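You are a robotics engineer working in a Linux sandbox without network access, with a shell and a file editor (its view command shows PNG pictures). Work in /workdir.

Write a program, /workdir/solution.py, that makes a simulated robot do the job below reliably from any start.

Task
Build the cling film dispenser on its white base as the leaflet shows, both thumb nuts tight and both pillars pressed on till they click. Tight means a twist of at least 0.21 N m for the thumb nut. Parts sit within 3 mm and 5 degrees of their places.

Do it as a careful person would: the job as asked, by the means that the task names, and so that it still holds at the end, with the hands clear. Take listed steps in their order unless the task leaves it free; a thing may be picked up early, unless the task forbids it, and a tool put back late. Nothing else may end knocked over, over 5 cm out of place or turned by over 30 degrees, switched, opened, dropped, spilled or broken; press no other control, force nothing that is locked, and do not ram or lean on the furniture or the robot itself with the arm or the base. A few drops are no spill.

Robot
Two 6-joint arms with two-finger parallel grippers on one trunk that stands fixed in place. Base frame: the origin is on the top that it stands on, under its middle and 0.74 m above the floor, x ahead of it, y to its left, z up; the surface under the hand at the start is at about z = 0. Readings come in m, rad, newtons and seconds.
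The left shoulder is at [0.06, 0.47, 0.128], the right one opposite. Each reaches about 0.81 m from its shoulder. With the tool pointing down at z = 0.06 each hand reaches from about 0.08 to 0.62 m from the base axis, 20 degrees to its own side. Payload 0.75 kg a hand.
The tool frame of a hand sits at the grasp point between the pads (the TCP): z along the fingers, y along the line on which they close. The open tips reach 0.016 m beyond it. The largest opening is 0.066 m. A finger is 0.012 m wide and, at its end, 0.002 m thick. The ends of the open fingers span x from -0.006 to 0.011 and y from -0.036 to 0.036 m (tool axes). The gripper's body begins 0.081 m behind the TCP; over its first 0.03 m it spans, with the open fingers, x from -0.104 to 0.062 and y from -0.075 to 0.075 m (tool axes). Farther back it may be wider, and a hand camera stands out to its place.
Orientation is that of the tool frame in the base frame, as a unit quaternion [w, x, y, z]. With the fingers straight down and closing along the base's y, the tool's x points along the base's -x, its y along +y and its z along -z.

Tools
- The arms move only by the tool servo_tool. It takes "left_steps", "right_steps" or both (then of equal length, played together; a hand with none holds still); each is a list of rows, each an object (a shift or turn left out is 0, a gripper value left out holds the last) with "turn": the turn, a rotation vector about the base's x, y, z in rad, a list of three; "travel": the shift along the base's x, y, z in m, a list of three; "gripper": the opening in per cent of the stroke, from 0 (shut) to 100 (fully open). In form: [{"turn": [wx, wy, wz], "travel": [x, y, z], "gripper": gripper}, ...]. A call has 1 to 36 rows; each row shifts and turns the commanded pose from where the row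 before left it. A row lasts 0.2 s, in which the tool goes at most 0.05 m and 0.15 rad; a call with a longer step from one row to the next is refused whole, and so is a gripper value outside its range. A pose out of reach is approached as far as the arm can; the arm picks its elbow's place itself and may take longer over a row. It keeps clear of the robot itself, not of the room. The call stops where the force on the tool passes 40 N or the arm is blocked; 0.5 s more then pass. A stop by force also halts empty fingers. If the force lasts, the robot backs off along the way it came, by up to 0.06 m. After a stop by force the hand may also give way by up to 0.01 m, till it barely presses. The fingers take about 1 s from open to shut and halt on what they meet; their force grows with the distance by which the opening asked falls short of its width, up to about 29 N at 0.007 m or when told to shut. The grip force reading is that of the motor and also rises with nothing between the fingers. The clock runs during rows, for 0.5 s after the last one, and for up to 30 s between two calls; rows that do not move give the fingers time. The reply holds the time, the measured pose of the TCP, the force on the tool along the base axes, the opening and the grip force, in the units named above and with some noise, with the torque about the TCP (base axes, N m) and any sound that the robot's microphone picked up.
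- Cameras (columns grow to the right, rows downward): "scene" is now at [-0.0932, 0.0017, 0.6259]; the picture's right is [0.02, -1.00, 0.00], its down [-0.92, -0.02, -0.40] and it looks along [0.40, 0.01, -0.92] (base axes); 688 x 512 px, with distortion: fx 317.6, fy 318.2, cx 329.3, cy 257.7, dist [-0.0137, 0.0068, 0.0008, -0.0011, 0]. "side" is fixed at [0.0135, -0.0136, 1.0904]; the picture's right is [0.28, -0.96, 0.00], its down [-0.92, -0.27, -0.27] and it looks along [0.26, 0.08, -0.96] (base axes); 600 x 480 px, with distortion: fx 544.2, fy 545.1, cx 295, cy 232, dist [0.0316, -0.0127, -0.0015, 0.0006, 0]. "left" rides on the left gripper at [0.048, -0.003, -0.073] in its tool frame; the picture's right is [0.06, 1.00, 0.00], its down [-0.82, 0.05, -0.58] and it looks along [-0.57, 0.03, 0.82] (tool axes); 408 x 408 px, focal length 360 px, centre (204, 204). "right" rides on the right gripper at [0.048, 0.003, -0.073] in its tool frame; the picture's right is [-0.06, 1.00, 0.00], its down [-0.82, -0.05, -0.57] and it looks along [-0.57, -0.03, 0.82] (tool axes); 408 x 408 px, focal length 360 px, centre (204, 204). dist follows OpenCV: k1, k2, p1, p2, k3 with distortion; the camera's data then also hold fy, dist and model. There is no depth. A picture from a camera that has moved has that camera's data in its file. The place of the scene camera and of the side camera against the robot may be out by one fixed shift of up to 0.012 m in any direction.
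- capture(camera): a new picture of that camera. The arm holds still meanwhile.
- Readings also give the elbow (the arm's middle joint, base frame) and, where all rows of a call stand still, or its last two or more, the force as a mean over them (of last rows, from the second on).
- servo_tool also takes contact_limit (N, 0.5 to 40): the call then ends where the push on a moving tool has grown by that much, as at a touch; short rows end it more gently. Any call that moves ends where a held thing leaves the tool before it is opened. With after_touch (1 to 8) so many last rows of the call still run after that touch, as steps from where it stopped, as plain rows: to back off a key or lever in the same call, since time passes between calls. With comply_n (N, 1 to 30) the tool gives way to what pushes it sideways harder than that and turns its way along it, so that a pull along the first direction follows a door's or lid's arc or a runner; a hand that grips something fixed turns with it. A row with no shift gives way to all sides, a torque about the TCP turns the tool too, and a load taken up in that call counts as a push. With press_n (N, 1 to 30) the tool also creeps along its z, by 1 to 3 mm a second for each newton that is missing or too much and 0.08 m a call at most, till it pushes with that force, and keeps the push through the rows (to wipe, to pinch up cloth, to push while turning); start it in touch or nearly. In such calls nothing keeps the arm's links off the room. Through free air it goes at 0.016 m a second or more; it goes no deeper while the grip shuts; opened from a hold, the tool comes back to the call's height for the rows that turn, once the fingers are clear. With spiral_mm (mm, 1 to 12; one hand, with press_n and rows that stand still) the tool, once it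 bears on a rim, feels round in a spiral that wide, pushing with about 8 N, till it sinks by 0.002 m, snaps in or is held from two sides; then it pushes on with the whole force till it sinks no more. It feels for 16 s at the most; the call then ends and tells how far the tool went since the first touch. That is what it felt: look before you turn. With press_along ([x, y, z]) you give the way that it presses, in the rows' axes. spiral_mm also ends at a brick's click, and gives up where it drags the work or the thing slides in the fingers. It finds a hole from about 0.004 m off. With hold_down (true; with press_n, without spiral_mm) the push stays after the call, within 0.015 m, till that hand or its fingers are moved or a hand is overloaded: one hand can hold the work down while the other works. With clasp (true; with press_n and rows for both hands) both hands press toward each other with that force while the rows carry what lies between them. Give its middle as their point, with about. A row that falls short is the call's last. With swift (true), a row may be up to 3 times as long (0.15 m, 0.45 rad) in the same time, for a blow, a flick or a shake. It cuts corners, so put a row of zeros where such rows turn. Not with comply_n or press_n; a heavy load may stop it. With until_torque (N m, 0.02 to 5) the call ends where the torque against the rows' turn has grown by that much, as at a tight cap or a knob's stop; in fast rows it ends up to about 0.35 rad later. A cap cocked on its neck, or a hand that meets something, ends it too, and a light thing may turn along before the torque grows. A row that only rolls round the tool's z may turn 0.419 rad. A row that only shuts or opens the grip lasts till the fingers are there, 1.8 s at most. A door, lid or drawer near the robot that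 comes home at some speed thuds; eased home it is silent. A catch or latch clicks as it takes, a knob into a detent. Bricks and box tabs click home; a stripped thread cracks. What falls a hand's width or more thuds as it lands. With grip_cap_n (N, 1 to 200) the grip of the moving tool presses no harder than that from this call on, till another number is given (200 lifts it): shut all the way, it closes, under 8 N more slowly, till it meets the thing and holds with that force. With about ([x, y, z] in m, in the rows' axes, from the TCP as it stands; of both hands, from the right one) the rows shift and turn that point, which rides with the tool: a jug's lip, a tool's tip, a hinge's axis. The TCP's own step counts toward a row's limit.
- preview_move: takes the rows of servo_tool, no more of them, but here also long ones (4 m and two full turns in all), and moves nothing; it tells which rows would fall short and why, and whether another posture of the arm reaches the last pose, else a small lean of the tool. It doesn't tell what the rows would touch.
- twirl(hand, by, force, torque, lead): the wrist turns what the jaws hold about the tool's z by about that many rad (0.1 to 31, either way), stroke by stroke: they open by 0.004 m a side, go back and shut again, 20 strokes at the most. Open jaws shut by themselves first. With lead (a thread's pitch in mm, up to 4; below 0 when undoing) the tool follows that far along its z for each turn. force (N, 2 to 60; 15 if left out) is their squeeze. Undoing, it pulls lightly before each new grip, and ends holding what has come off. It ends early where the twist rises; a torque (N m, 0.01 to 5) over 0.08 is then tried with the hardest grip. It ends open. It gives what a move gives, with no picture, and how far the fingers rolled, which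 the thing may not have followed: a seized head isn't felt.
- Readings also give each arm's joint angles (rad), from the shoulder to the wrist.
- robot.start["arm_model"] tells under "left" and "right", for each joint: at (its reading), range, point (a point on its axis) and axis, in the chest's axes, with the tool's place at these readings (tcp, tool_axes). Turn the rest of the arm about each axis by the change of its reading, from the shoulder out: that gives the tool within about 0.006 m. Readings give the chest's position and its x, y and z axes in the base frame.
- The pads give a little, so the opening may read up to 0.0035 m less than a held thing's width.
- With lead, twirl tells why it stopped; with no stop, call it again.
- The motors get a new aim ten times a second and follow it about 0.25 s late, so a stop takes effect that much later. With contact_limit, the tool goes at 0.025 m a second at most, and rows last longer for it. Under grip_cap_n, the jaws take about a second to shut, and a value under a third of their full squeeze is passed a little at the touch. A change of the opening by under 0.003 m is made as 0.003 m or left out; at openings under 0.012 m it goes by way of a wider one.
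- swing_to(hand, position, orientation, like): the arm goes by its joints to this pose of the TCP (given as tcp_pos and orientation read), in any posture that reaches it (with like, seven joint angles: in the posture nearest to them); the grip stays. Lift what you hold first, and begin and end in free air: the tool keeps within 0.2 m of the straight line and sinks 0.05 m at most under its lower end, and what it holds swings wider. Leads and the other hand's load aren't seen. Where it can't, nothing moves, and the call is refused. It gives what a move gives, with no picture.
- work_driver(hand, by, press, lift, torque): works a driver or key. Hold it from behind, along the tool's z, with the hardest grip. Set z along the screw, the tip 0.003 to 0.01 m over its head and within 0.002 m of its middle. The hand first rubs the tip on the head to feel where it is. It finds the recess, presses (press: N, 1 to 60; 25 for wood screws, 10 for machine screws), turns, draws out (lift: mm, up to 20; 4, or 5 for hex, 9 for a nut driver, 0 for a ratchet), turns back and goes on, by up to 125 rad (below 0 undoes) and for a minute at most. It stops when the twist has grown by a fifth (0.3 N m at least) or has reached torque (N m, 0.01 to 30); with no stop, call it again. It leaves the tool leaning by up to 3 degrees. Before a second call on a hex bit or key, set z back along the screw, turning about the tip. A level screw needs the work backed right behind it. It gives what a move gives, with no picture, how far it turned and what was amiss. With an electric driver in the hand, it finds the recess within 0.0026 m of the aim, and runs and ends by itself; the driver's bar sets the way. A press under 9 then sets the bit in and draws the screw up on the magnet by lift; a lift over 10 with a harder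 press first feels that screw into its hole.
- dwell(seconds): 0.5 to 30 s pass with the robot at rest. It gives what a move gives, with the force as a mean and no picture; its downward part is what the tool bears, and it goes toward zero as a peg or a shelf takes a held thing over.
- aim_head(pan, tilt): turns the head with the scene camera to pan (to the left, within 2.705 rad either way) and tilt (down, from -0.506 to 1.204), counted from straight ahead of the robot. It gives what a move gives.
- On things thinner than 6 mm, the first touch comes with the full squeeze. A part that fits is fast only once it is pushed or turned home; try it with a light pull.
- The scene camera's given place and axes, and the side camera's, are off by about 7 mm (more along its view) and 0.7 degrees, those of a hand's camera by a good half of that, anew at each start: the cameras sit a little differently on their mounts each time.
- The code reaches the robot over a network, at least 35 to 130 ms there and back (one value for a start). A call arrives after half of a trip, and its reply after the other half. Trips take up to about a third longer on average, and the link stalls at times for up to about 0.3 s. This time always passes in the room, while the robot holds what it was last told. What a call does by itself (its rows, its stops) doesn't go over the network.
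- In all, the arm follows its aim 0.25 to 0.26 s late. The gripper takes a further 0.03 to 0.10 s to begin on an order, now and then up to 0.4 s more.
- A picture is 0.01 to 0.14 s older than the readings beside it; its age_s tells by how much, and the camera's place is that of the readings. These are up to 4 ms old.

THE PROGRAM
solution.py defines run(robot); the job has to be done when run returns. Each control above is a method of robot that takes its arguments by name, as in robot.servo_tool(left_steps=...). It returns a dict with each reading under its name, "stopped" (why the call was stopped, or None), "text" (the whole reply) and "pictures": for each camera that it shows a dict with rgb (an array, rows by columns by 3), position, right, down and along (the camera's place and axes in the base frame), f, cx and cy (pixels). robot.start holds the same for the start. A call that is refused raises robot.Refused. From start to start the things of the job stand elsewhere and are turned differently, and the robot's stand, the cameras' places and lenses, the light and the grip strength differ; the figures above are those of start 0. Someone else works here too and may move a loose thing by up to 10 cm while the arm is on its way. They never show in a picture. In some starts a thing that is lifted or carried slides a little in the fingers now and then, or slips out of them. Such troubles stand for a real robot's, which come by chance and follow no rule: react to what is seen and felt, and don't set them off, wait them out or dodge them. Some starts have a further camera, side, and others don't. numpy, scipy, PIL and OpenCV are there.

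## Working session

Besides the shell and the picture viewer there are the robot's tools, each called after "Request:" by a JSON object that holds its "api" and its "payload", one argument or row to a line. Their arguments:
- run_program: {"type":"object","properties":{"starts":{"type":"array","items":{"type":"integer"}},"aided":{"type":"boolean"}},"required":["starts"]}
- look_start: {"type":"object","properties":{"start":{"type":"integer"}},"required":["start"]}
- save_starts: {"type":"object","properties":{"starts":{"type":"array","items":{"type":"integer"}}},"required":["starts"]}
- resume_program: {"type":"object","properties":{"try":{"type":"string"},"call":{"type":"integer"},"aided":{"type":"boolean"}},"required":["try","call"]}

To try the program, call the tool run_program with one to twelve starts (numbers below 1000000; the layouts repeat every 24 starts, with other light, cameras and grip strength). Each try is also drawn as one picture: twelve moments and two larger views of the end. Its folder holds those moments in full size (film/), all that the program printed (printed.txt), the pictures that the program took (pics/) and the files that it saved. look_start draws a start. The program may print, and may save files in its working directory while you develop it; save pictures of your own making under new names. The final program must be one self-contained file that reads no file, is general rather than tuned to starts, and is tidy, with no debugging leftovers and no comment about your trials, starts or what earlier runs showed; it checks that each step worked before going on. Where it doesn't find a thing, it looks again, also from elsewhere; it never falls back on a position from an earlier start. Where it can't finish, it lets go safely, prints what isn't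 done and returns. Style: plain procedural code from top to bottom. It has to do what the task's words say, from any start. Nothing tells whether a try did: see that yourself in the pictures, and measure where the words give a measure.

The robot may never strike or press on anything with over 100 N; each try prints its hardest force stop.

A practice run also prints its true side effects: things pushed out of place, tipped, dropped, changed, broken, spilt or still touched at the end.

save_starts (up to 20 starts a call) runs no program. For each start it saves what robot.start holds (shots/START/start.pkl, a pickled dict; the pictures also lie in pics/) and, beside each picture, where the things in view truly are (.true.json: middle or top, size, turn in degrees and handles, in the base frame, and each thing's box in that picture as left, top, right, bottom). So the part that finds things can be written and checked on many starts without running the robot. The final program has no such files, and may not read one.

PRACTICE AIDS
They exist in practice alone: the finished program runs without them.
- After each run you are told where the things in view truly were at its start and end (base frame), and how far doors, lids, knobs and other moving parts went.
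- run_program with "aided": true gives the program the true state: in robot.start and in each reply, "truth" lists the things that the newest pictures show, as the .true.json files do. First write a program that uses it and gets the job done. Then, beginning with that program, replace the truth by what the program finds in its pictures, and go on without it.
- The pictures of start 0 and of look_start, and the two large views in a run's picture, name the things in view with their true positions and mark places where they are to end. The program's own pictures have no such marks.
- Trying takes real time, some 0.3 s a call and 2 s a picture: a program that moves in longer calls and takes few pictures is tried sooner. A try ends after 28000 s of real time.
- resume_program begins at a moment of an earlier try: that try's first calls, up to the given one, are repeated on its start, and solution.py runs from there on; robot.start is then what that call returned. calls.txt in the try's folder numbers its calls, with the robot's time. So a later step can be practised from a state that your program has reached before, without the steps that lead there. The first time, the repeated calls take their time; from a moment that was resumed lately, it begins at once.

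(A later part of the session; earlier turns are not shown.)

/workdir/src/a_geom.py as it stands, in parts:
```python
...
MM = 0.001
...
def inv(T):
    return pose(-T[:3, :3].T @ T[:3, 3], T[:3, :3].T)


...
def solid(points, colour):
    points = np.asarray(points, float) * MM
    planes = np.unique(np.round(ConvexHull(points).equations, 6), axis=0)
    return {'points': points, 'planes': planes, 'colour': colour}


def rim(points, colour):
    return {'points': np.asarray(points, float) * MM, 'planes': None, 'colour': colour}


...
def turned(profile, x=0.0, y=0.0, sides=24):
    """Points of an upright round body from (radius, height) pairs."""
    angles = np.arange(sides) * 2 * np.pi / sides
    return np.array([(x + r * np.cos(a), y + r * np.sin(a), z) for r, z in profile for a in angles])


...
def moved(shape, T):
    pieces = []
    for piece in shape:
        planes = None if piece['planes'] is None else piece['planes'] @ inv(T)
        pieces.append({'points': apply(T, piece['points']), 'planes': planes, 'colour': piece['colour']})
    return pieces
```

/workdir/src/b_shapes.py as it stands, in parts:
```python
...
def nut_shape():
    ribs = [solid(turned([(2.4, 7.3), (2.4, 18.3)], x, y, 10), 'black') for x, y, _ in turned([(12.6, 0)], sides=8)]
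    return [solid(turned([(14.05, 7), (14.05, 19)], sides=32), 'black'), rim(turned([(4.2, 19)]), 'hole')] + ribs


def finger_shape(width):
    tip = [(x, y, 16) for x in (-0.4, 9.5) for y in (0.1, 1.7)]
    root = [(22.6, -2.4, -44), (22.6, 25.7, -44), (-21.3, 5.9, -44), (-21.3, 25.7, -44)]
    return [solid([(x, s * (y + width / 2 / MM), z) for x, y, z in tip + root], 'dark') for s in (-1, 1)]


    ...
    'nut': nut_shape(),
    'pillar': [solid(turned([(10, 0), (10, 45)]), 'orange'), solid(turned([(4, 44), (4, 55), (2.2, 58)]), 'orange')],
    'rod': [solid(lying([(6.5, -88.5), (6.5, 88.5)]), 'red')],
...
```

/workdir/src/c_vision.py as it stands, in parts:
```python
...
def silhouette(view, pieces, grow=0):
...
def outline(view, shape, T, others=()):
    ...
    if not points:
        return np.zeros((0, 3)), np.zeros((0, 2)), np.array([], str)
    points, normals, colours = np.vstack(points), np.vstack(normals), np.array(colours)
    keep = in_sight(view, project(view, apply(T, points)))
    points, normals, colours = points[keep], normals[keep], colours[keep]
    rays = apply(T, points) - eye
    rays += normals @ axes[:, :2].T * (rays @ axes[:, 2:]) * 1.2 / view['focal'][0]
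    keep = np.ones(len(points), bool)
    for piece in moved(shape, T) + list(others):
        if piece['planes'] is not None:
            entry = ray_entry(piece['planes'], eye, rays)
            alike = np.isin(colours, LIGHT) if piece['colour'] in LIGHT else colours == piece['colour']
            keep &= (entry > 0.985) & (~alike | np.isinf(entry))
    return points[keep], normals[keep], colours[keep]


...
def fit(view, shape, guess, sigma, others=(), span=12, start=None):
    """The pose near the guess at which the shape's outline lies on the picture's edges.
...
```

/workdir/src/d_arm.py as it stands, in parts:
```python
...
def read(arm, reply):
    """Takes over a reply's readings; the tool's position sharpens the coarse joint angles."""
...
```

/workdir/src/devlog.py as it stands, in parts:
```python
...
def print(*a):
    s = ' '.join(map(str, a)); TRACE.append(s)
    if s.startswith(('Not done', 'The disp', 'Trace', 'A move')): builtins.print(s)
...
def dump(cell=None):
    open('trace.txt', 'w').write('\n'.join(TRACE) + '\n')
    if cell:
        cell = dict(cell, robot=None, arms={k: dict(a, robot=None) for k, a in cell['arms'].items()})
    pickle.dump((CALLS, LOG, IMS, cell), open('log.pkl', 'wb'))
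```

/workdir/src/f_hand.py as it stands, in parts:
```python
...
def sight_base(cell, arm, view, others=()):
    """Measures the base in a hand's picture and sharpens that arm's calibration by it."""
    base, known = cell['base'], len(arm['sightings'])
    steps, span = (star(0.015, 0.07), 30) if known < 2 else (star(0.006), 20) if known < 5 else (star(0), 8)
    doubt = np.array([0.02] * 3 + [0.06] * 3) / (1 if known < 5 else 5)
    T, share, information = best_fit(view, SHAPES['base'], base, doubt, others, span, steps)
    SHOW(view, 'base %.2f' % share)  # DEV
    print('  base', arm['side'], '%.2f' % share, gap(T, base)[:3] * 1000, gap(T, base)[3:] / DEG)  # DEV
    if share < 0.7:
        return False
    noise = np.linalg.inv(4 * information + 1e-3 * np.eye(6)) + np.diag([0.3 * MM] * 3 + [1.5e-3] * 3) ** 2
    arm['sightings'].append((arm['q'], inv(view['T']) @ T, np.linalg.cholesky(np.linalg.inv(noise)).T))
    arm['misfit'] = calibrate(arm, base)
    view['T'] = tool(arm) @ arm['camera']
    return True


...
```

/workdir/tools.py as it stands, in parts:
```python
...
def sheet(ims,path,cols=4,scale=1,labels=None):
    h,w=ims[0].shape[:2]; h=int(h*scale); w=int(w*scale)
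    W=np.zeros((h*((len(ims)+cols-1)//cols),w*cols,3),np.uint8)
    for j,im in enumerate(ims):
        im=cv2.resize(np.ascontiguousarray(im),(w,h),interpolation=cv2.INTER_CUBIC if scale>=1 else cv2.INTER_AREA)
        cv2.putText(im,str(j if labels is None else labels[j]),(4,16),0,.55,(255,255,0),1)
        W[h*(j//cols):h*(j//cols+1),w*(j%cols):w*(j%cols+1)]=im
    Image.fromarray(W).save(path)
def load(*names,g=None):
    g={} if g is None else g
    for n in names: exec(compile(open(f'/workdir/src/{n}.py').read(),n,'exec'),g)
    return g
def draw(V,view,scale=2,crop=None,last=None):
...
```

```bash
cd /workdir && cat src/h_work.py src/i_main.py
```

```text
# ---------------------------------------------------------------- taking and putting

def holding(arm):
    return arm['held'] is not None and -5.5 < arm['width'] / MM - THICKNESS[arm['held']['kind']] < 3


def rise(arm, height):
    """Goes straight up that far, or as far as the arm reaches."""
    for share in (1, 0.8, 0.6, 0.4):
        goal = raised(tool(arm), share * height)
        if norm(wrist_offset(arm, goal)) < 0.598:
            return move(arm, goal, 0.05)
    return False


def let_go(arm, spare=2.5):
    """Slackens the arm and opens the fingers a little."""
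    thing, here = arm['held'], tool(arm)
    play(arm, [aim_for(arm, arm['q'], 0)] * 2)
    set_fingers(arm, open_for(thing['kind'], spare))
    thing['T'], arm['held'] = here @ arm['grasp'], None


def withdraw(arm):
    rise(arm, 0.06)
    set_fingers(arm, FULL_OPENING)


def hover(arm, T):
    """Brings the open hand over this pose, or as near to there as it reaches."""
    above = raised(T, 0.05)
    wrist = wrist_offset(arm, above)
    above[:2, 3] -= 1.2 * wrist[:2] * max(0.0, 1 - 0.59 / norm(wrist))
    return travel(arm, above, FULL_OPENING)


def approach(cell, arm, thing, grip):
    """Measures the thing from right above its grip; a lying thing is first seen from nearer its end."""
    along = across = 8 * MM
    if thing['kind'] in LYING:
        if not hover(arm, upright(thing) @ pointing((0.03, 0, 0.05))) or not locate(cell, arm, thing, along, across):
            return False
        along, across = 0.5 * MM, 3 * MM
    for _ in range(3):
        before = thing['T'] @ grip
        if not hover(arm, before) or not locate(cell, arm, thing, along, across):
            return False
        if norm(gap(thing['T'] @ grip, before)[:3]) < 4 * MM:
            break
        along, across = min(along, 3 * MM), 3 * MM
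    return True


def take(cell, arm, thing, grip):
    """Finds the thing under the hand, grips it and lifts it; false if it isn't held then."""
    if not approach(cell, arm, thing, grip):
        cell['misses'].append(dict(thing))
        return False
    kind, goal = thing['kind'], thing['T'] @ grip
    top = max(piece['points'][:, 2].max() for piece in solids([thing]))
    move(arm, raised(goal, min(0.035, top + 0.021 - goal[2, 3])), opening=open_for(kind, 6))
    settle(arm, raised(goal, tool(arm)[2, 3] - goal[2, 3]), (0.7 if kind == 'film' else 1.2) * MM, 5 * MM, 1.2 * DEG, tries=4)
    if not move(arm, goal, 0.035, learn=0.3) or not settle(arm, goal, 0.8 * MM, 1.5 * MM, 1.0 * DEG):
        return False
    set_fingers(arm, (THICKNESS[kind] - 4.5) * MM if kind == 'film' else 0)
    slip = gap(inv(tool(arm)) @ goal @ PADS, PADS) * (1, 0, 1, 0, 1, 0)
    arm['held'], arm['grasp'] = thing, nudged(PADS, slip) @ inv(grip @ PADS)
    print('  gripped', kind, 'w %.1f' % (arm['width'] * 1000), gap(tool(arm), goal)[:3] * 1000, gap(tool(arm), goal)[3:] / DEG)  # DEV
    if not holding(arm):
        let_go(arm, 6)
        return False
    note_grasp(cell, arm)
    return rise(arm, 0.045) and holding(arm)


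def lower(arm, goal, entry):
    """Feeds the held thing down in short stages; gives how far above its seat it came to rest."""
    height = entry + 4 * MM
    while height > -3 * MM:
        height = max(height - 9 * MM, -3 * MM)
        moved_on = move(arm, raised(goal, height), 0.016, learn=0)
        above = tool(arm)[2, 3] - goal[2, 3]
        print('   lower %.1f' % (height * 1000), gap(tool(arm), goal)[:3] * 1000, gap(tool(arm), goal)[3:] / DEG)  # DEV
        if not moved_on or above > height + 4.5 * MM:
            break
    return above


def put(cell, arm, seat, entry, slack):
    """Lines the held thing up over its seat and lowers it; true once it has come down to within the slack."""
    for attempt in range(6):
        for _ in range(3):
            before = seat @ inv(arm['grasp'])
            if not travel(arm, raised(before, entry + 10 * MM)) or not holding(arm):
                return False
            view = hand_view(arm)
            check_grasp(cell, arm, view)
            sight_base(cell, arm, view, solids(other for other in cell['things'] if other['kind'] != 'base'))
            if norm(gap(seat @ inv(arm['grasp']), before) / (1, 1, 2, 10, 10, 10)) < 3 * MM:
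                break
        offset = 1.1 * MM * (attempt > 1) * np.array([np.cos(attempt * np.pi / 2), np.sin(attempt * np.pi / 2), 0])
        goal = pose(offset) @ seat @ inv(arm['grasp'])
        settle(arm, raised(goal, entry + 4 * MM), height=2 * MM, point=arm['grasp'][:3, 3])
        if lower(arm, goal, entry) < slack and holding(arm):
            check_grasp(cell, arm, hand_view(arm))
            miss = gap(tool(arm) @ arm['grasp'], seat)
            print('  at bottom', miss[:3] * 1000, miss[3:] / DEG)  # DEV
            if miss[2] < slack + 2 * MM and norm(miss[3:5]) < 3.5 * DEG:
                return True
        move(arm, raised(goal, entry + 10 * MM), 0.03)
    return False


# ---------------------------------------------------------------- fastening

NUT_GRIP, NUT_OPENING, STROKE, FULL_TWIST, LEAST_TWIST = 27.5 * MM, 35 * MM, 0.55, 0.42, 0.3


def clicked(arm):
    return any(word in arm['heard'] for word in ('snap', 'click'))


def press(arm):
    """Pushes the held pillar straight down, harder step by step, till it clicks."""
    start = tool(arm)
    for _ in range(12):
        if clicked(arm):
            break
        aim = nudged(arm['aim'], np.r_[0.7 * gap(start, tool(arm))[:2], -3 * MM, 0, 0, 0])
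        pushed = play(arm, [aim] * 2)
        print('   press', gap(tool(arm), start)[:3] * 1000, arm['reply'][arm['side'] + '_wrist_force'])  # DEV
        if not pushed:
            break
    return clicked(arm)


def roll_wrist(arm, q, start, end, **options):
    """Turns the last joint alone, from one angle to another."""
    way = np.eye(6)[5] * np.sign(end - start)
    angles = np.linspace(start, end, int(abs(end - start) / 0.13) + 2)[1:]
    return play(arm, [aim_for(arm, np.r_[q[:5], angle], way) for angle in angles], **options)


def load_nut(arm, q, last):
    """Turns on in small steps, as far as the stroke goes; true once the wrist has felt the full twist."""
    angle, twists, step = arm['q'][5], [], 0.03 * arm['hand']
    while (last - angle) / step > -4:
        roll_wrist(arm, q, angle, angle + step)
        angle += step
        twists.append(arm['reply'][arm['side'] + '_moment'][2])
        print('   load %.3f' % (angle - arm['q'][5]), arm['reply'][arm['side'] + '_moment'], arm['width'])  # DEV
        if twists[-1] > FULL_TWIST or sum(twist > LEAST_TWIST for twist in twists) > 6:
            return True
    return False


def tighten(cell, seat):
    """Screws the nut on this stud down stroke by stroke, with the arm of that side; true once it is tight."""
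    sign = np.sign((inv(cell['base']) @ seat)[1, 3])
    arm = cell['arms']['left' if sign > 0 else 'right']
    middle = pointing(seat[:3, 3] + (0, 0, NUT_GRIP), yaw_of(cell['base']) - sign * np.pi / 2)
    if norm(gap(middle, tool(arm))[:2]) > 3 * MM or tool(arm)[2, 2] > -0.995:
        travel(arm, raised(middle, 0.03), NUT_OPENING + 6 * MM)
        settle(arm, raised(middle, 0.03), 1.0 * MM, 5 * MM, 1.0 * DEG)
    q = solve(arm, middle)
    if q is None or not move(arm, middle, 0.035, learn=0.3):
        return False
    first, last = q[5] - STROKE * arm['hand'], q[5] + STROKE * arm['hand']
    for stroke in range(50):
        path = [np.r_[arm['q'][:5], angle] for angle in np.linspace(arm['q'][5], first, 9)]
        follow(arm, path, NUT_OPENING, wait=True)
        settle(arm, tool(arm, np.r_[q[:5], arm['q'][5]]), 0.8 * MM, 2 * MM, 1.0 * DEG, tries=4)
        set_fingers(arm, 0)
        if abs(arm['width'] / MM + 1 - THICKNESS['nut']) > 4:
            break
        here = arm['q']
        free = roll_wrist(arm, here, here[5], last, until_torque=0.12)
        print('   stroke', stroke, free, gap(tool(arm), middle)[:3] * 1000, '%.3f' % (last - arm['q'][5]), arm['reply'][arm['side'] + '_moment'], arm['width'])  # DEV
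        if (not free or arm['reply'][arm['side'] + '_moment'][2] > 0.15) and load_nut(arm, here, last):
            play(arm, [aim_for(arm, arm['q'], 0)] * 2)
            set_fingers(arm, NUT_OPENING)
            move(arm, middle, learn=0)
            return True
    set_fingers(arm, NUT_OPENING)
    return False


# ---------------------------------------------------------------- the job

FASTENED = ('nut', 'pillar')


def job_steps():
    """The leaflet's steps in their order: name, kind of part, and its seat on the base."""
    def seat(x, y, z=0.0, yaw=0):
        return flat(x * MM, y * MM, z * MM, yaw * DEG)

    sides, ends = (('left', 1), ('right', -1)), (('far', 1), ('near', -1))
    steps = [(name + ' side bracket', 'bracket', seat(STUD[0], s * (WALL_Y + 3), 0, 90 - 90 * s)) for name, s in sides]
    steps += [(name + ' thumb nut', 'nut', seat(STUD[0], s * STUD[1], 6)) for name, s in sides]
    steps += [(name + ' pillar', 'pillar', seat(PEG[0], s * PEG[1])) for name, s in sides]
    steps += [('cup ring', 'ring', seat(PEG[0], 0, 45, 90))]
    for kind in ('roller', 'rod'):
        steps += [(name + ' ' + kind, kind, seat(STUD[0] + s * SLOTS[kind], 0, 67, 90)) for name, s in ends]
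    return steps + [('film roll', 'film', seat(STUD[0], 0, 103.3, 90))]


def set_up(cell):
    """Moves the hands out of the view, finds the base and the things, and calibrates both arms."""
    robot = cell['robot']
    for arm in cell['arms'].values():
        swing(arm, pointing((0.3, arm['points'][1][1], 0.25)))
    for glance in GLANCES:
        picture = scene_picture(cell, glance)
        found = find_base(picture)
        if found:
            break
    else:
        return False
    cell['base'], cell['scene_error'], cell['balance'] = found
    leaflet = find_leaflet(scene_view(cell, picture), cell['base'])
    cell['things'] = [{'kind': 'robot', 'T': np.eye(4)}, {'kind': 'base', 'T': cell['base']}, {'kind': 'leaflet', 'T': leaflet}]
    survey(cell, COUNTS)
    return all(learn_arm(cell, arm) for arm in cell['arms'].values())


def set_down(cell, arm, place):
    """Frees a hand: what it still holds goes back to that place."""
    thing = arm['held']
    if holding(arm):
        put(cell, arm, place, ENTRY[thing['kind']] * MM, 30 * MM)
    let_go(arm)
    thing['seen'] = False


def carry(cell, plan):
    """Takes the thing and lowers it at the plan's end, still held; false if that failed."""
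    arm, thing = plan['arm'], plan['thing']
    kind, thing['T'], thing['seen'] = thing['kind'], plan['start'], False
    print('carry', arm['side'], kind, 'cost %.1f' % plan['cost'], 'relay' * ('relay' in plan), 'lean', (plan['grip'][0, 2] / DEG).round(), 'q', solve(arm, thing['T'] @ plan['grip']), solve(arm, plan['end'] @ plan['grip']), len(CALLS))  # DEV
    entry, slack = (0, 2) if 'relay' in plan else (ENTRY[kind], {'nut': 11, 'pillar': 5}.get(kind, 2))
    taken = take(cell, arm, thing, plan['grip'])
    place, arm['heard'] = thing['T'], ''
    if taken and put(cell, arm, plan['end'], entry * MM, slack * MM):
        return True
    print('CARRY FAILED', 'taken' * taken, 'holding' * holding(arm), len(CALLS))  # DEV
    arm['shunned'].append(plan['end' if taken else 'start'] @ plan['grip'])
    if arm['held']:
        set_down(cell, arm, place)
    return False


def build(cell, kind, seat):
    """Gets one part into its seat, fastens it and checks it; tries again where that fails."""
    for _ in range(8):
        survey(cell, [kind])
        plan = choose(cell, kind, seat)
        if plan is None:
            print('NO PLAN')  # DEV
            cell['misses'] = []
            continue
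        arm, thing = plan['arm'], plan['thing']
        lowered = carry(cell, plan)
        fast = lowered and 'relay' not in plan and (kind != 'pillar' or press(arm))
        if lowered:
            let_go(arm)
            thing['seen'] = True
        if fast and kind == 'nut':
            turner = cell['arms']['left' if (inv(cell['base']) @ seat)[1, 3] > 0 else 'right']
            if turner is not arm:
                withdraw(arm)
                park(arm)
            arm, fast = turner, tighten(cell, seat)
        withdraw(arm)
        thing['built'] = fast and (seated(cell, arm, thing, plan['end']) or (kind in FASTENED and not thing['seen']))
        park(arm)
        if thing['built']:
            thing['T'], thing['seen'] = seat, True
            return True
        print('NOT BUILT', 'relay' * ('relay' in plan), len(CALLS))  # DEV
        if fast and kind in FASTENED:
            break
    return False


def run(robot):
    robot = Spy(robot)  # DEV
    np.set_printoptions(linewidth=200, suppress=True, precision=2)  # DEV
    cell = {'robot': robot, 'arms': {side: make_arm(robot, side) for side in ('left', 'right')},
            'head': robot.start['head pan, tilt'], 'glance': GLANCES[0], 'misses': []}
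    steps = job_steps()
    try:
        ready = set_up(cell)
        while ready and steps and build(cell, steps[0][1], cell['base'] @ steps[0][2]):
            print('Done:', steps.pop(0)[0])
    except robot.Refused as refusal:
        print('A move was refused:', refusal)
    except Exception: print(traceback.format_exc())  # DEV
    print('Not done: ' + ', '.join(step[0] for step in steps) if steps else 'The dispenser is built.')
    dump(cell)  # DEV
```

```bash
cd /workdir && cat an22.py; cat tools.py; cat show.py; cat an18.py
```

```text
from an18 import *
from scipy.optimize import least_squares
np.set_printoptions(precision=2)
D=[]
for run in sorted(glob.glob('runs/014_start*'))[1:9]:
    C,L,I,cell=pickle.load(open(run+'/log.pkl','rb')); got=set()
    for c,tag,v in I:
        w=tag.split(); side=C[c][1]['camera']
        key=(side,w[1] if w[0]=='held' else 'open')
        if (w[0]=='fingers' or (w[0]=='held' and w[2]=='0.4' and w[1] in('bracket','pillar','rod','roller'))) and key not in got:
            got.add(key); width=[C[k][2][side+'_width'] for k in range(c) if side+'_width' in C[k][2]][-1]
            D.append((key,width,dict(v,rgb=v['rgb'].astype(np.float32),T=cell['arms'][side]['camera'],hidden=v['hidden']*0)))
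pickle.dump(D,open('fingerviews.pkl','wb')); print(len(D))
import sys,pickle,cv2,numpy as np; sys.path.insert(0,'/workdir/src')
from PIL import Image
def caps(run):
    L=pickle.load(open(f'/workdir/runs/{run}/log.pkl','rb')); out=[]; last=L[0][2]
    for name,kw,r,x in L[1:]:
        if name=='capture': out.append(dict(cam=kw['camera'],pic=r['pictures'][kw['camera']],tag=x['tag'],r=last,truth=r.get('truth'),cmd=x['cmd']))
        elif 'left_tcp_pos' in r: last=r
    return L,out
def sheet(ims,path,cols=4,scale=1,labels=None):
    h,w=ims[0].shape[:2]; h=int(h*scale); w=int(w*scale)
    W=np.zeros((h*((len(ims)+cols-1)//cols),w*cols,3),np.uint8)
    for j,im in enumerate(ims):
        im=cv2.resize(np.ascontiguousarray(im),(w,h),interpolation=cv2.INTER_CUBIC if scale>=1 else cv2.INTER_AREA)
        cv2.putText(im,str(j if labels is None else labels[j]),(4,16),0,.55,(255,255,0),1)
        W[h*(j//cols):h*(j//cols+1),w*(j%cols):w*(j%cols+1)]=im
    Image.fromarray(W).save(path)
def load(*names,g=None):
    g={} if g is None else g
    for n in names: exec(compile(open(f'/workdir/src/{n}.py').read(),n,'exec'),g)
    return g
def draw(V,view,scale=2,crop=None,last=None):
    im=cv2.resize(np.clip(view['rgb'],0,255).astype(np.uint8),None,fx=scale,fy=scale,interpolation=cv2.INTER_CUBIC)
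    cs,_=cv2.findContours(cv2.resize(view['hidden'],None,fx=scale,fy=scale,interpolation=0),cv2.RETR_LIST,cv2.CHAIN_APPROX_NONE)
    cv2.drawContours(im,cs,-1,(255,0,255),1)
    for L in (last or ([view['last']] if 'last' in view else [])):
        points, normals, colours, edges, clear, miss, T=L
        px=V['project'](view,V['apply'](T,points))
        for p,c,m in zip(px,clear,miss):
            col=(0,255,255) if (c>.3 and abs(m)<1.3) else (255,0,0)
            cv2.circle(im,tuple(int(round(v*8)) for v in ((p+.5)*scale-.5)),8,col,-1,cv2.LINE_AA,3)
    return im
def darkmask(rgb):
    m=(cv2.GaussianBlur(rgb,(0,0),1).max(-1)<62).astype(np.uint8)
    return m
import json,glob
def truth(i):
    T={}
    for f in glob.glob(f'/workdir/shots/{i}/pics/*.true.json'):
        for t in json.load(open(f))['things']: T[(t['name'],tuple(t.get('centre') or t.get('top')))]=t
    return list(T.values())
from tools import *
V=load('a_geom','c_vision')
ims=[];lab=[]
for spec in sys.argv[2:]:
    run,tags,rng=(spec.split('/')+['0:12'])[:3]
    C,L,I,cell=pickle.load(open(glob.glob(f'runs/{run.replace("_","_start")}/log.pkl')[0],'rb'))
    sel=[x for x in I if any(a in x[1] for a in tags.split(','))]
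    a,b=map(int,rng.split(':')); sel=sel[a:b]
    ims+=[cv2.resize(draw(V,x[2],1),(408,408)) for x in sel]; lab+=[f'{run} {x[0]} {x[1]}' for x in sel]
sheet(ims,'v/a.png',cols=min(4,len(ims)),scale=float(sys.argv[1]),labels=lab)
from tools import *
V=load('a_geom','b_shapes','c_vision'); globals().update(V)
np.set_printoptions(precision=1,suppress=True,linewidth=200)
NM={'side bracket':'bracket','cup ring':'ring','thumb nut':'nut','guide rod':'rod','narrow film roll':'film'}
CEN={'bracket':(0,.03,.039),'ring':(0,0,.004),'nut':(0,0,.0095),'pillar':(0,0,.029)}
def things(r):
    t=r.get('truth',[]); return t['things'] if isinstance(t,dict) else t
if __name__=='__main__':
  for run in sorted(glob.glob('runs/%s_start*'%sys.argv[1])):
    C,L,I,cell=pickle.load(open(run+'/log.pkl','rb'))
    y0=round(cell['base'][1,3]/.05)*.05; E=flat(.3095,y0,.01)@inv(cell['base'])
    o=run[-8:]+' '
    for c,tag,v in I:
        w=tag.split()
        if w[0]=='held' and w[2]=='0.4' and w[1] in sys.argv[2] and 'last' in v:
            p=apply(E@v['last'][6],CEN.get(w[1],(0,0,0)))
            tr=[t for t in things(C[c][2]) if NM.get(t['name'],t['name'])==w[1]]
            if not tr: continue
            t=min(tr,key=lambda t:norm(t['centre']-p))
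            o+='%d%s%s t%d | '%(c,w[1][0],(t['centre']-p)*1000,t['tilt'])
    print(o)
```

```bash
cd /workdir && cat > an23.py <<'E'
from an18 import *
D=pickle.load(open('fingerviews.pkl','rb'))
def fs(width,root):
    tip = [(x, y, 16) for x in (-0.4, 9.5) for y in (0.1, 1.7)]
    return [solid([(x, s * (y + width / 2 / MM), z) for x, y, z in tip + root], 'dark') for s in (-1, 1)]
R0=[(22.6, -2.4, -44), (22.6, 25.7, -44), (-21.3, 5.9, -44), (-21.3, 25.7, -44)]
R1=[(20.1, 0.7, -41.1), (22.6, 25.7, -44), (-21.3, 5.9, -44), (-21.3, 25.7, -44)]
ims=[];lab=[]
for key,w,v in D[:12]:
    im=np.clip(v['rgb']*1.5,0,255).astype(np.uint8).copy()
    for R,col in ((R0,(255,0,255)),(R1,(0,255,255))):
        m=silhouette(v,fs(w,R))
        cs,_=cv2.findContours(m,cv2.RETR_LIST,cv2.CHAIN_APPROX_NONE); cv2.drawContours(im,cs,-1,col,1)
    ims.append(im); lab.append('%s %s %.1f'%(*key,w*1000))
sheet(ims[:8],'v/a.png',cols=4,labels=lab)
E
python an23.py
```

```text
(no output)
```

View /workdir/v/a.png

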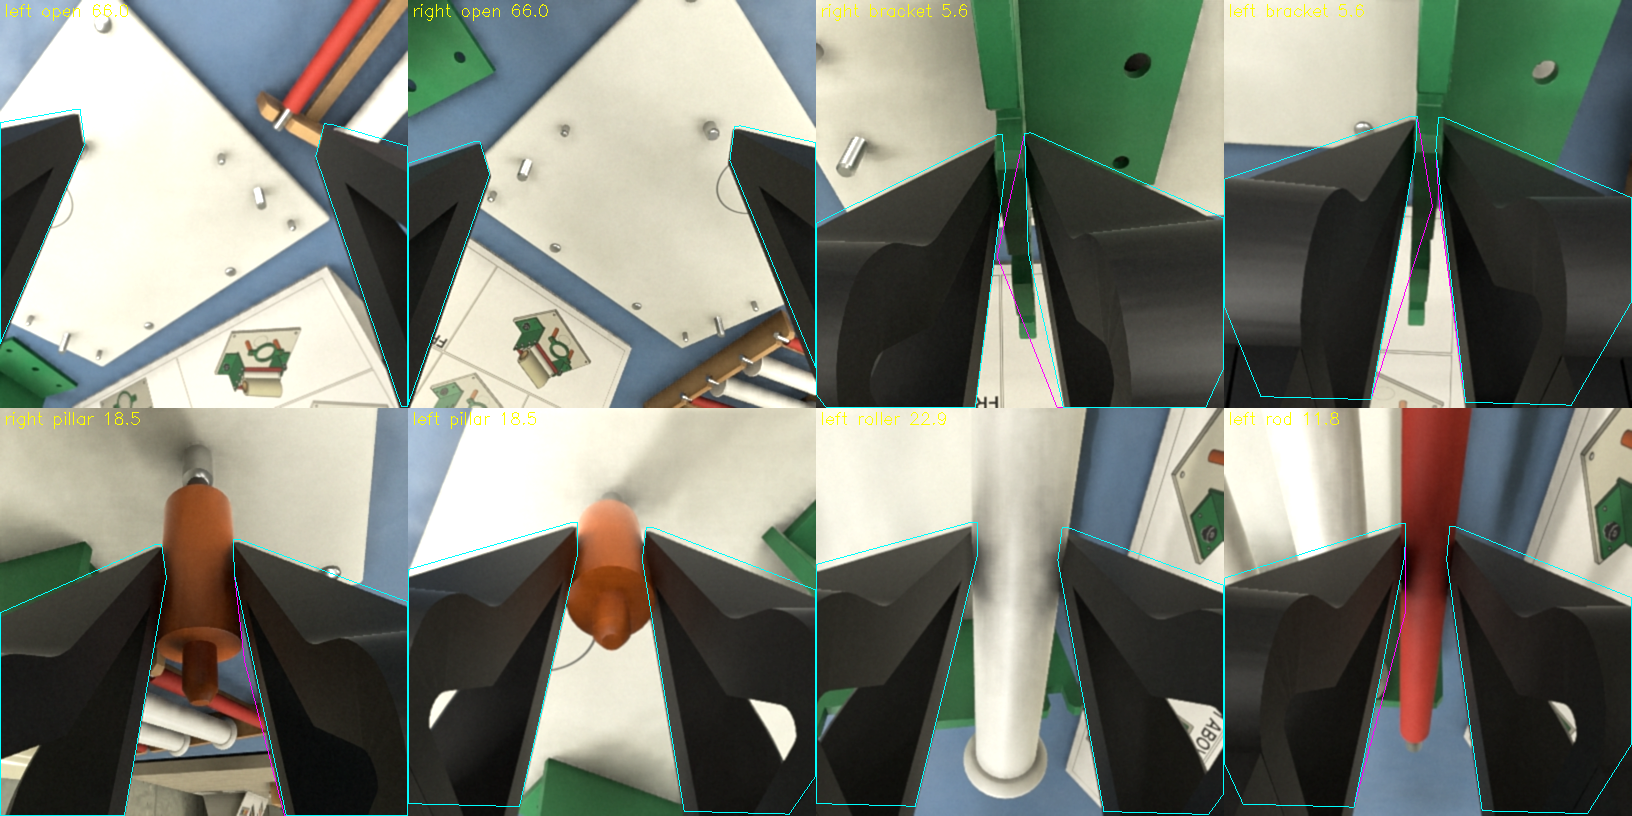

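```bash
cd /workdir && cp -r src src_v3 && python - <<'E'
import re
def sub(f,a,b):
    s=open('src/'+f+'.py').read(); assert s.count(a)==1,(f,a,s.count(a)); open('src/'+f+'.py','w').write(s.replace(a,b))
sub('b_shapes',"""turned([(2.4, 7.3), (2.4, 18.3)], x, y, 10), 'black') for x, y, _ in turned([(12.6, 0)], sides=8)]
    return [solid(turned([(14.05, 7), (14.05, 19)], sides=32), 'black'), rim(turned([(4.2, 19)]), 'hole')] + ribs""",
"""turned([(2.4, 7.3), (2.4, 18.3)], x, y, 10), 'black') for x, y, _ in turned([(12.9, 0)], sides=8)]
    return [solid(turned([(14.35, 7), (14.35, 19)], sides=32), 'black'), rim(turned([(4.3, 19)]), 'hole')] + ribs""")
sub('b_shapes',"root = [(22.6, -2.4, -44),","root = [(20.1, 0.7, -41.1),")
sub('b_shapes',"turned([(10, 0), (10, 45)])","turned([(9.93, 0), (9.93, 45)])")
sub('c_vision',"""    for piece in moved(shape, T) + list(others):
""","""    for number, piece in enumerate(moved(shape, T) + list(others)):
""")
sub('c_vision',"keep &= (entry > 0.985) &","keep &= (entry > (0.985 if number < len(shape) else 0.96)) &")
sub('f_hand',"""    noise = np.linalg.inv(4 * information + 1e-3 * np.eye(6)) + np.diag([0.3 * MM] * 3 + [1.5e-3] * 3) ** 2
    arm['sightings'].append((arm['q'], inv(view['T']) @ T, np.linalg.cholesky(np.linalg.inv(noise)).T))
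""","""    noise = np.linalg.inv(4 * information + 100 * np.eye(6)) + np.diag([0.3 * MM] * 3 + [1.5e-3] * 3) ** 2
    variances, axes = np.linalg.eigh(noise)
    arm['sightings'].append((arm['q'], inv(view['T']) @ T, (axes / np.sqrt(variances)).T))
""")
E
grep -h "fit_held" runs/014_start*/trace.txt | awk '{k=$2" "$3; n[k]++; s[k]+=$4; if(!(k in m)||$4<m[k])m[k]=$4} END{for(k in n) printf "%s n=%d mean=%.2f min=%.2f\n",k,n[k],s[k]/n[k],m[k]}' | sort; grep -h -B3 -A3 "fit_held pillar 0.[47] 0.[0-4]" runs/014_start*/trace.txt | cut -c1-150 | head -60
```

```text
bracket 0.4 n=78 mean=0.86 min=0.42
bracket 0.7 n=35 mean=0.92 min=0.57
bracket 4 n=78 mean=0.90 min=0.53
film 0.4 n=21 mean=0.92 min=0.26
film 0.7 n=10 mean=0.83 min=0.61
film 4 n=21 mean=0.95 min=0.60
nut 0.4 n=69 mean=0.79 min=0.26
nut 0.7 n=29 mean=0.87 min=0.65
nut 4 n=69 mean=0.84 min=0.27
pillar 0.4 n=50 mean=0.78 min=0.00
pillar 0.7 n=24 mean=0.85 min=0.43
pillar 4 n=50 mean=0.85 min=0.49
ring 0.4 n=27 mean=0.78 min=0.49
ring 0.7 n=12 mean=0.78 min=0.61
ring 4 n=27 mean=0.79 min=0.60
rod 0.4 n=40 mean=0.97 min=0.93
rod 0.7 n=23 mean=0.96 min=0.91
rod 4 n=40 mean=0.97 min=0.94
roller 0.4 n=43 mean=0.94 min=0.22
roller 0.7 n=20 mean=0.95 min=0.88
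roller 4 n=43 mean=0.97 min=0.88
  locate pillar 1.00 [ 1.72  0.63 -0.51] [0.13 0.04 1.19] sd [0.21 0.26 0.64]
  gripped pillar w 18.5 [ 0.65 -0.   -0.14] [ 0.2  -0.22  0.07]
   fit_held pillar 0.7 0.95 [-0.07 -0.42  0.16] [-0.15  0.19 -0.06] w 18.5
   fit_held pillar 0.4 0.05 [0.02 0.   0.01] [-0.    0.01  0.  ] w 18.5
   fit_held pillar 4 0.95 [-0.24  0.01  4.67] [ 0.03  0.25 -0.  ] w 18.5
SLID 550
  base right 0.93 [ 0.26 -0.13 -0.11] [-0.15 -0.18 -0.02]
   lower 8.7 [ 0.03 -0.04  7.21] [ 0.29  0.07 -0.11]
   lower -0.3 [-0.2  -0.76 -1.98] [-0.15  0.25 -0.11]
   lower -3.0 [-0.25 -0.65 -2.04] [-0.03 -0.03 -0.33]
   fit_held pillar 0.4 0.00 [-0.  0.  0.] [-0. -0. -0.] w 18.5
   fit_held pillar 4 0.90 [-2.08  0.03 -1.77] [ 0.02  0.45 -0.  ] w 18.5
SLID 558
  at bottom [ 0.2   1.01 -0.24] [-0.47  0.06 -0.33]
--
carry left pillar cost 0.1  lean 0.0 q [ 1.09  0.3   1.8  -0.02  1.11 -0.2 ] [1.08 0.28 1.83 0.02 1.05 0.04] 508
  locate pillar 0.66 [-0.81 -2.43 -0.05] [-0.02  0.07  1.38] sd [0.32 0.49 0.87]
  gripped pillar w 18.6 [-0.2  -0.01  0.57] [-0.36 -0.08 -0.04]
   fit_held pillar 0.7 0.46 [-0.19  0.64 -0.23] [ 0.37 -0.07 -0.01] w 18.6
   fit_held pillar 0.4 0.39 [-0.19  0.38 -0.2 ] [ 0.02 -0.01  0.  ] w 18.6
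   fit_held pillar 4 0.54 [ 0.9   0.34 -1.62] [ 0.05 -2.92  0.02] w 18.6
SLID 517
  base left 0.86 [ 0.07 -0.07  0.04] [-0.09 -0.05 -0.  ]
--
carry left pillar cost 0.1  lean 0.0 q [ 1.12  0.31  1.79 -0.1   1.1  -0.17] [ 1.11  0.29  1.82 -0.06  1.05  0.05] 564
  locate pillar 0.70 [-0.47 -2.69  0.7 ] [-0.02  0.06  2.15] sd [0.35 0.52 0.95]
  gripped pillar w 18.8 [-0.08 -0.31  0.59] [-0.02 -0.06  0.71]
   fit_held pillar 0.7 0.46 [-0.41  1.07 -0.53] [ 0.45 -0.13  0.04] w 18.8
   fit_held pillar 0.4 0.15 [-0.21  0.03 -0.19] [0.01 0.04 0.  ] w 18.8
   fit_held pillar 4 0.49 [ 1.27  0.35 -2.92] [ 0.05 -3.49  0.02] w 18.8
SLID 575
  base left 0.87 [-0.41  0.26 -0.05] [-0.12 -0.06 -0.02]
   lower 8.7 [-0.28  0.28  8.41] [ 0.32  0.01 -0.08]
   lower -0.3 [-0.51  0.39 -1.08] [0.28 0.13 0.03]
   lower -3.0 [-0.45  0.17 -1.6 ] [0.13 0.06 0.03]
   fit_held pillar 0.4 0.18 [-0.41 -0.03 -0.37] [-0.    0.03  0.  ] w 18.5
   fit_held pillar 4 0.61 [ 2.24  0.49 -4.25] [ 0.14 -1.85  0.02] w 18.5
SLID 583
  at bottom [-0.67  1.36  2.65] [-1.55 -0.74  0.01]
--
carry left pillar cost 0.1  lean 0.0 q [ 1.12  0.3   1.8  -0.07  1.1  -0.12] [ 1.1   0.28  1.82 -0.03  1.05  0.1 ] 521
  locate pillar 0.70 [ 0.06 -1.84  0.35] [-0.03  0.09  3.23] sd [0.32 0.52 0.9 ]
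  gripped pillar w 18.8 [-0.19 -0.66  0.93] [-0.1   0.16  0.63]
   fit_held pillar 0.7 0.43 [-0.1   0.92 -0.2 ] [ 0.35 -0.23  0.02] w 18.8
   fit_held pillar 0.4 0.34 [-0.35  0.29 -0.38] [0.02 0.01 0.  ] w 18.8
   fit_held pillar 4 0.62 [ 1.2   0.39 -2.28] [ 0.09 -2.48  0.03] w 18.8
SLID 532
  base left 0.94 [-0.29 -0.41  0.09] [-0.08 -0.03 -0.06]
```

```bash
cd /workdir && grep -l "fit_held pillar 0.7 0.4" runs/014_start*/trace.txt; cat > an24.py <<'E'
from an18 import *
from scipy.optimize import least_squares
np.set_printoptions(precision=2)
def pil(r,h,r2,h2,r3,h3): return [solid(turned([(r, 0), (r, h)]), 'orange'), solid(turned([(r2, h-1), (r2, h2), (r3, h3)]), 'orange')]
D=[]
for run in sorted(glob.glob('runs/014_start*')):
    C,L,I,cell=pickle.load(open(run+'/log.pkl','rb'))
    for c,tag,v in I:
        w=tag.split()
        if len(w)>1 and w[1]=='pillar' and 'last' in v and (w[0]!='held' or w[2]=='0.7'):
            D.append((run[-7:],c,tag,dict(v,rgb=v['rgb'].astype(np.float32))))
pickle.dump(D,open('pillarviews.pkl','wb'))
D.sort(key=lambda d:float(d[2].split()[-1]))
sheet([draw(V,d[3],2)[100:700,108:708] for d in D[:6]],'v/a.png',cols=3,labels=[f'{d[0]} {d[1]} {d[2]}' for d in D[:6]])
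E
python an24.py
```

```text
runs/014_start14/trace.txt
runs/014_start15/trace.txt
runs/014_start4/trace.txt
```

View /workdir/v/a.png

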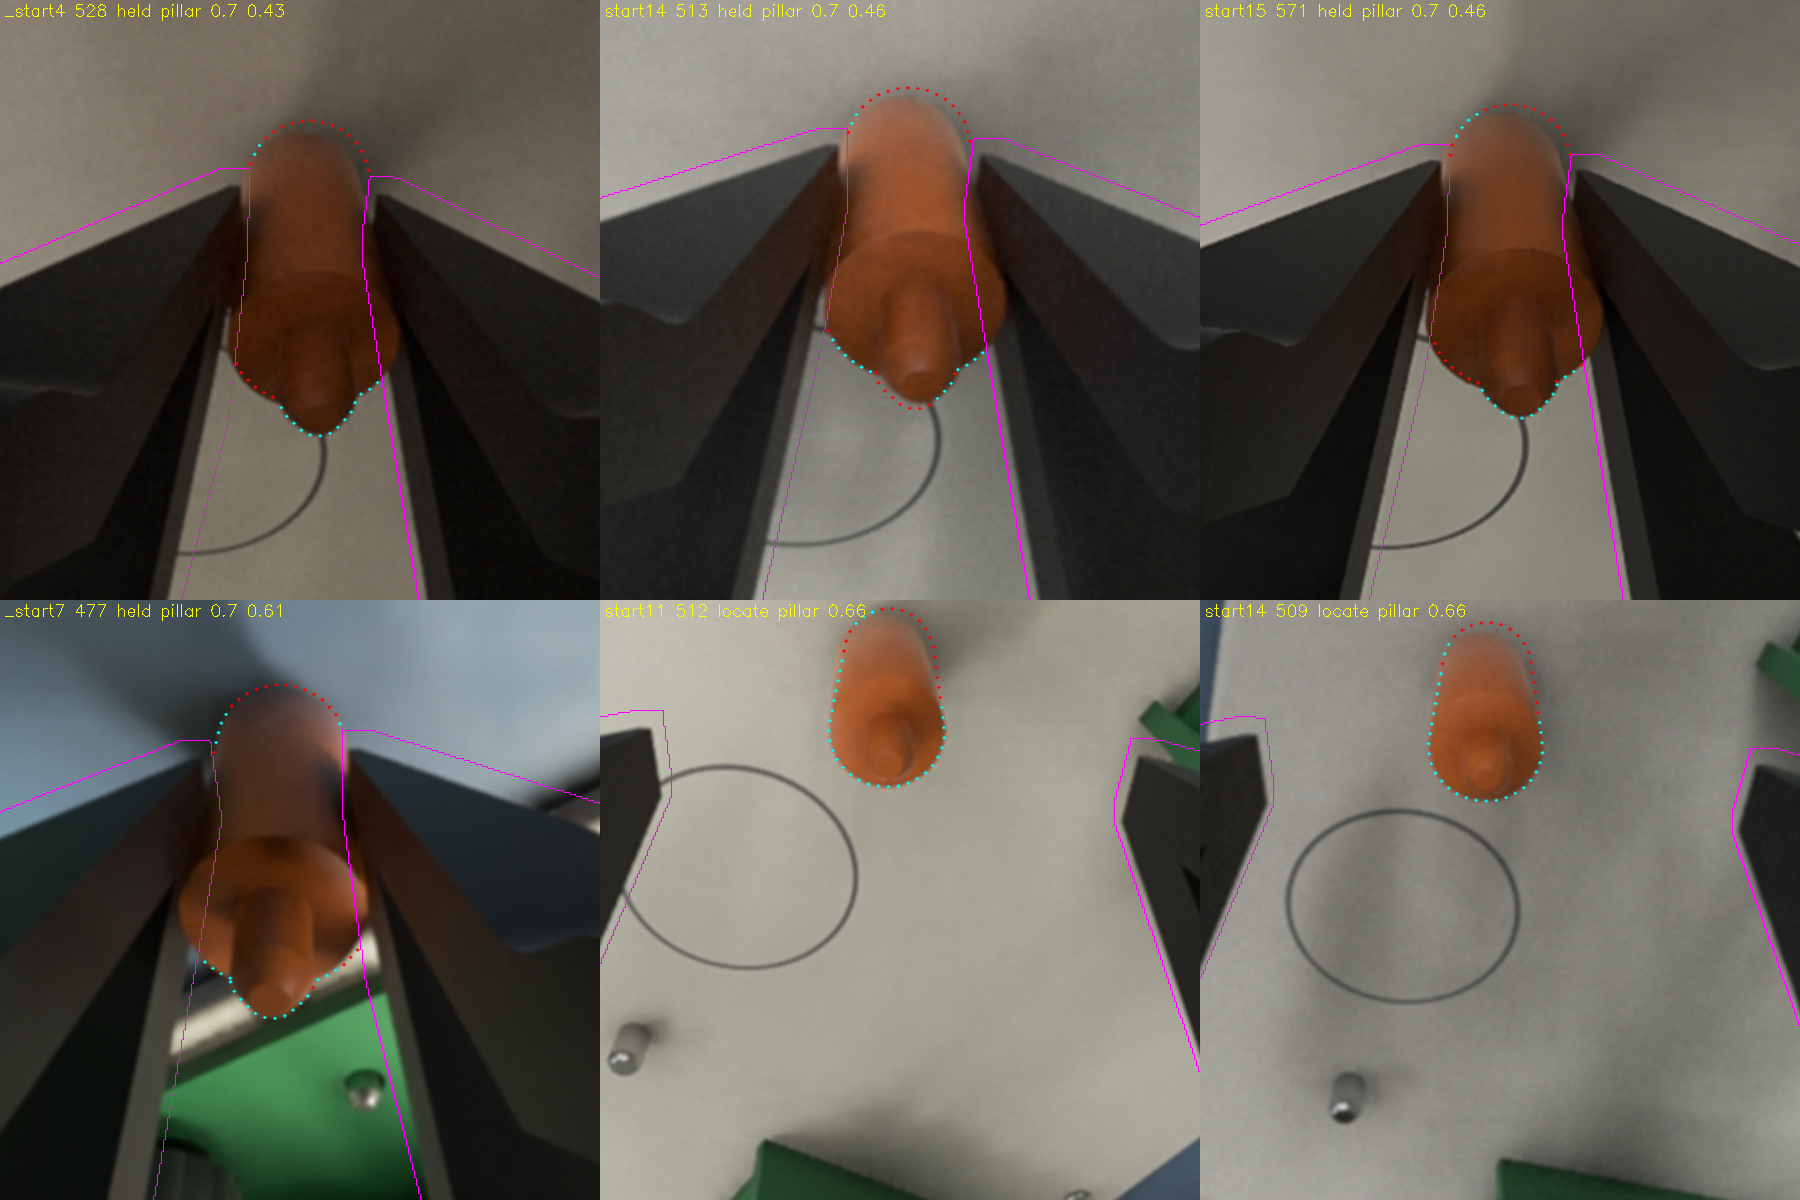

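```bash
cd /workdir && cat > an25.py <<'E'
from an18 import *
from scipy.optimize import least_squares
np.set_printoptions(precision=2)
def pil(r,h,r2,h2,r3,h3): return [solid(turned([(r, 0), (r, h)]), 'orange'), solid(turned([(r2, h-1), (r2, h2), (r3, h3)]), 'orange')]
D=pickle.load(open('pillarviews.pkl','rb'))
print(len(D))
def score(p):
    out={}
    for run,c,tag,v in D:
        T=v['last'][6]; v=dict(v)
        T2,share,_=fit(v,pil(*p),T,[1e-3,1e-3,1e-3,.007,.007,.001],(),5)
        pts,n,col,e,clear,miss,_=v['last']
        k=tag.split()[0]
        out.setdefault(k,[]).append((share,np.mean(clear*np.exp(-miss**2/(2*.5**2)))))
    return {k:np.mean(x,0) for k,x in out.items()}, np.mean([y[1] for x in out.values() for y in x])
p=np.array([10,45,4,55,2.2,58.]); b=score(p); print(p,b)
for it in range(2):
  for j,st in ((0,.1),(1,.4),(2,.1),(3,.5),(4,.3),(5,.4)):
    for s in (1,-1):
        n=0
        while True:
            q=p.copy(); q[j]+=s*st; r=score(q)
            if r[1]>b[1]: p,b=q,r; n+=1; print(p,b,flush=True)
            else: break
        if n: break
E
time python an25.py
```

```text
69
[10.  45.   4.  55.   2.2 58. ] ({'locate': array([0.92, 0.74]), 'held': array([0.81, 0.57]), 'seated': array([0.95, 0.68])}, np.float64(0.6614745438338717))
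real	0m10.287s
user	0m10.302s
sys	0m0.156s
```

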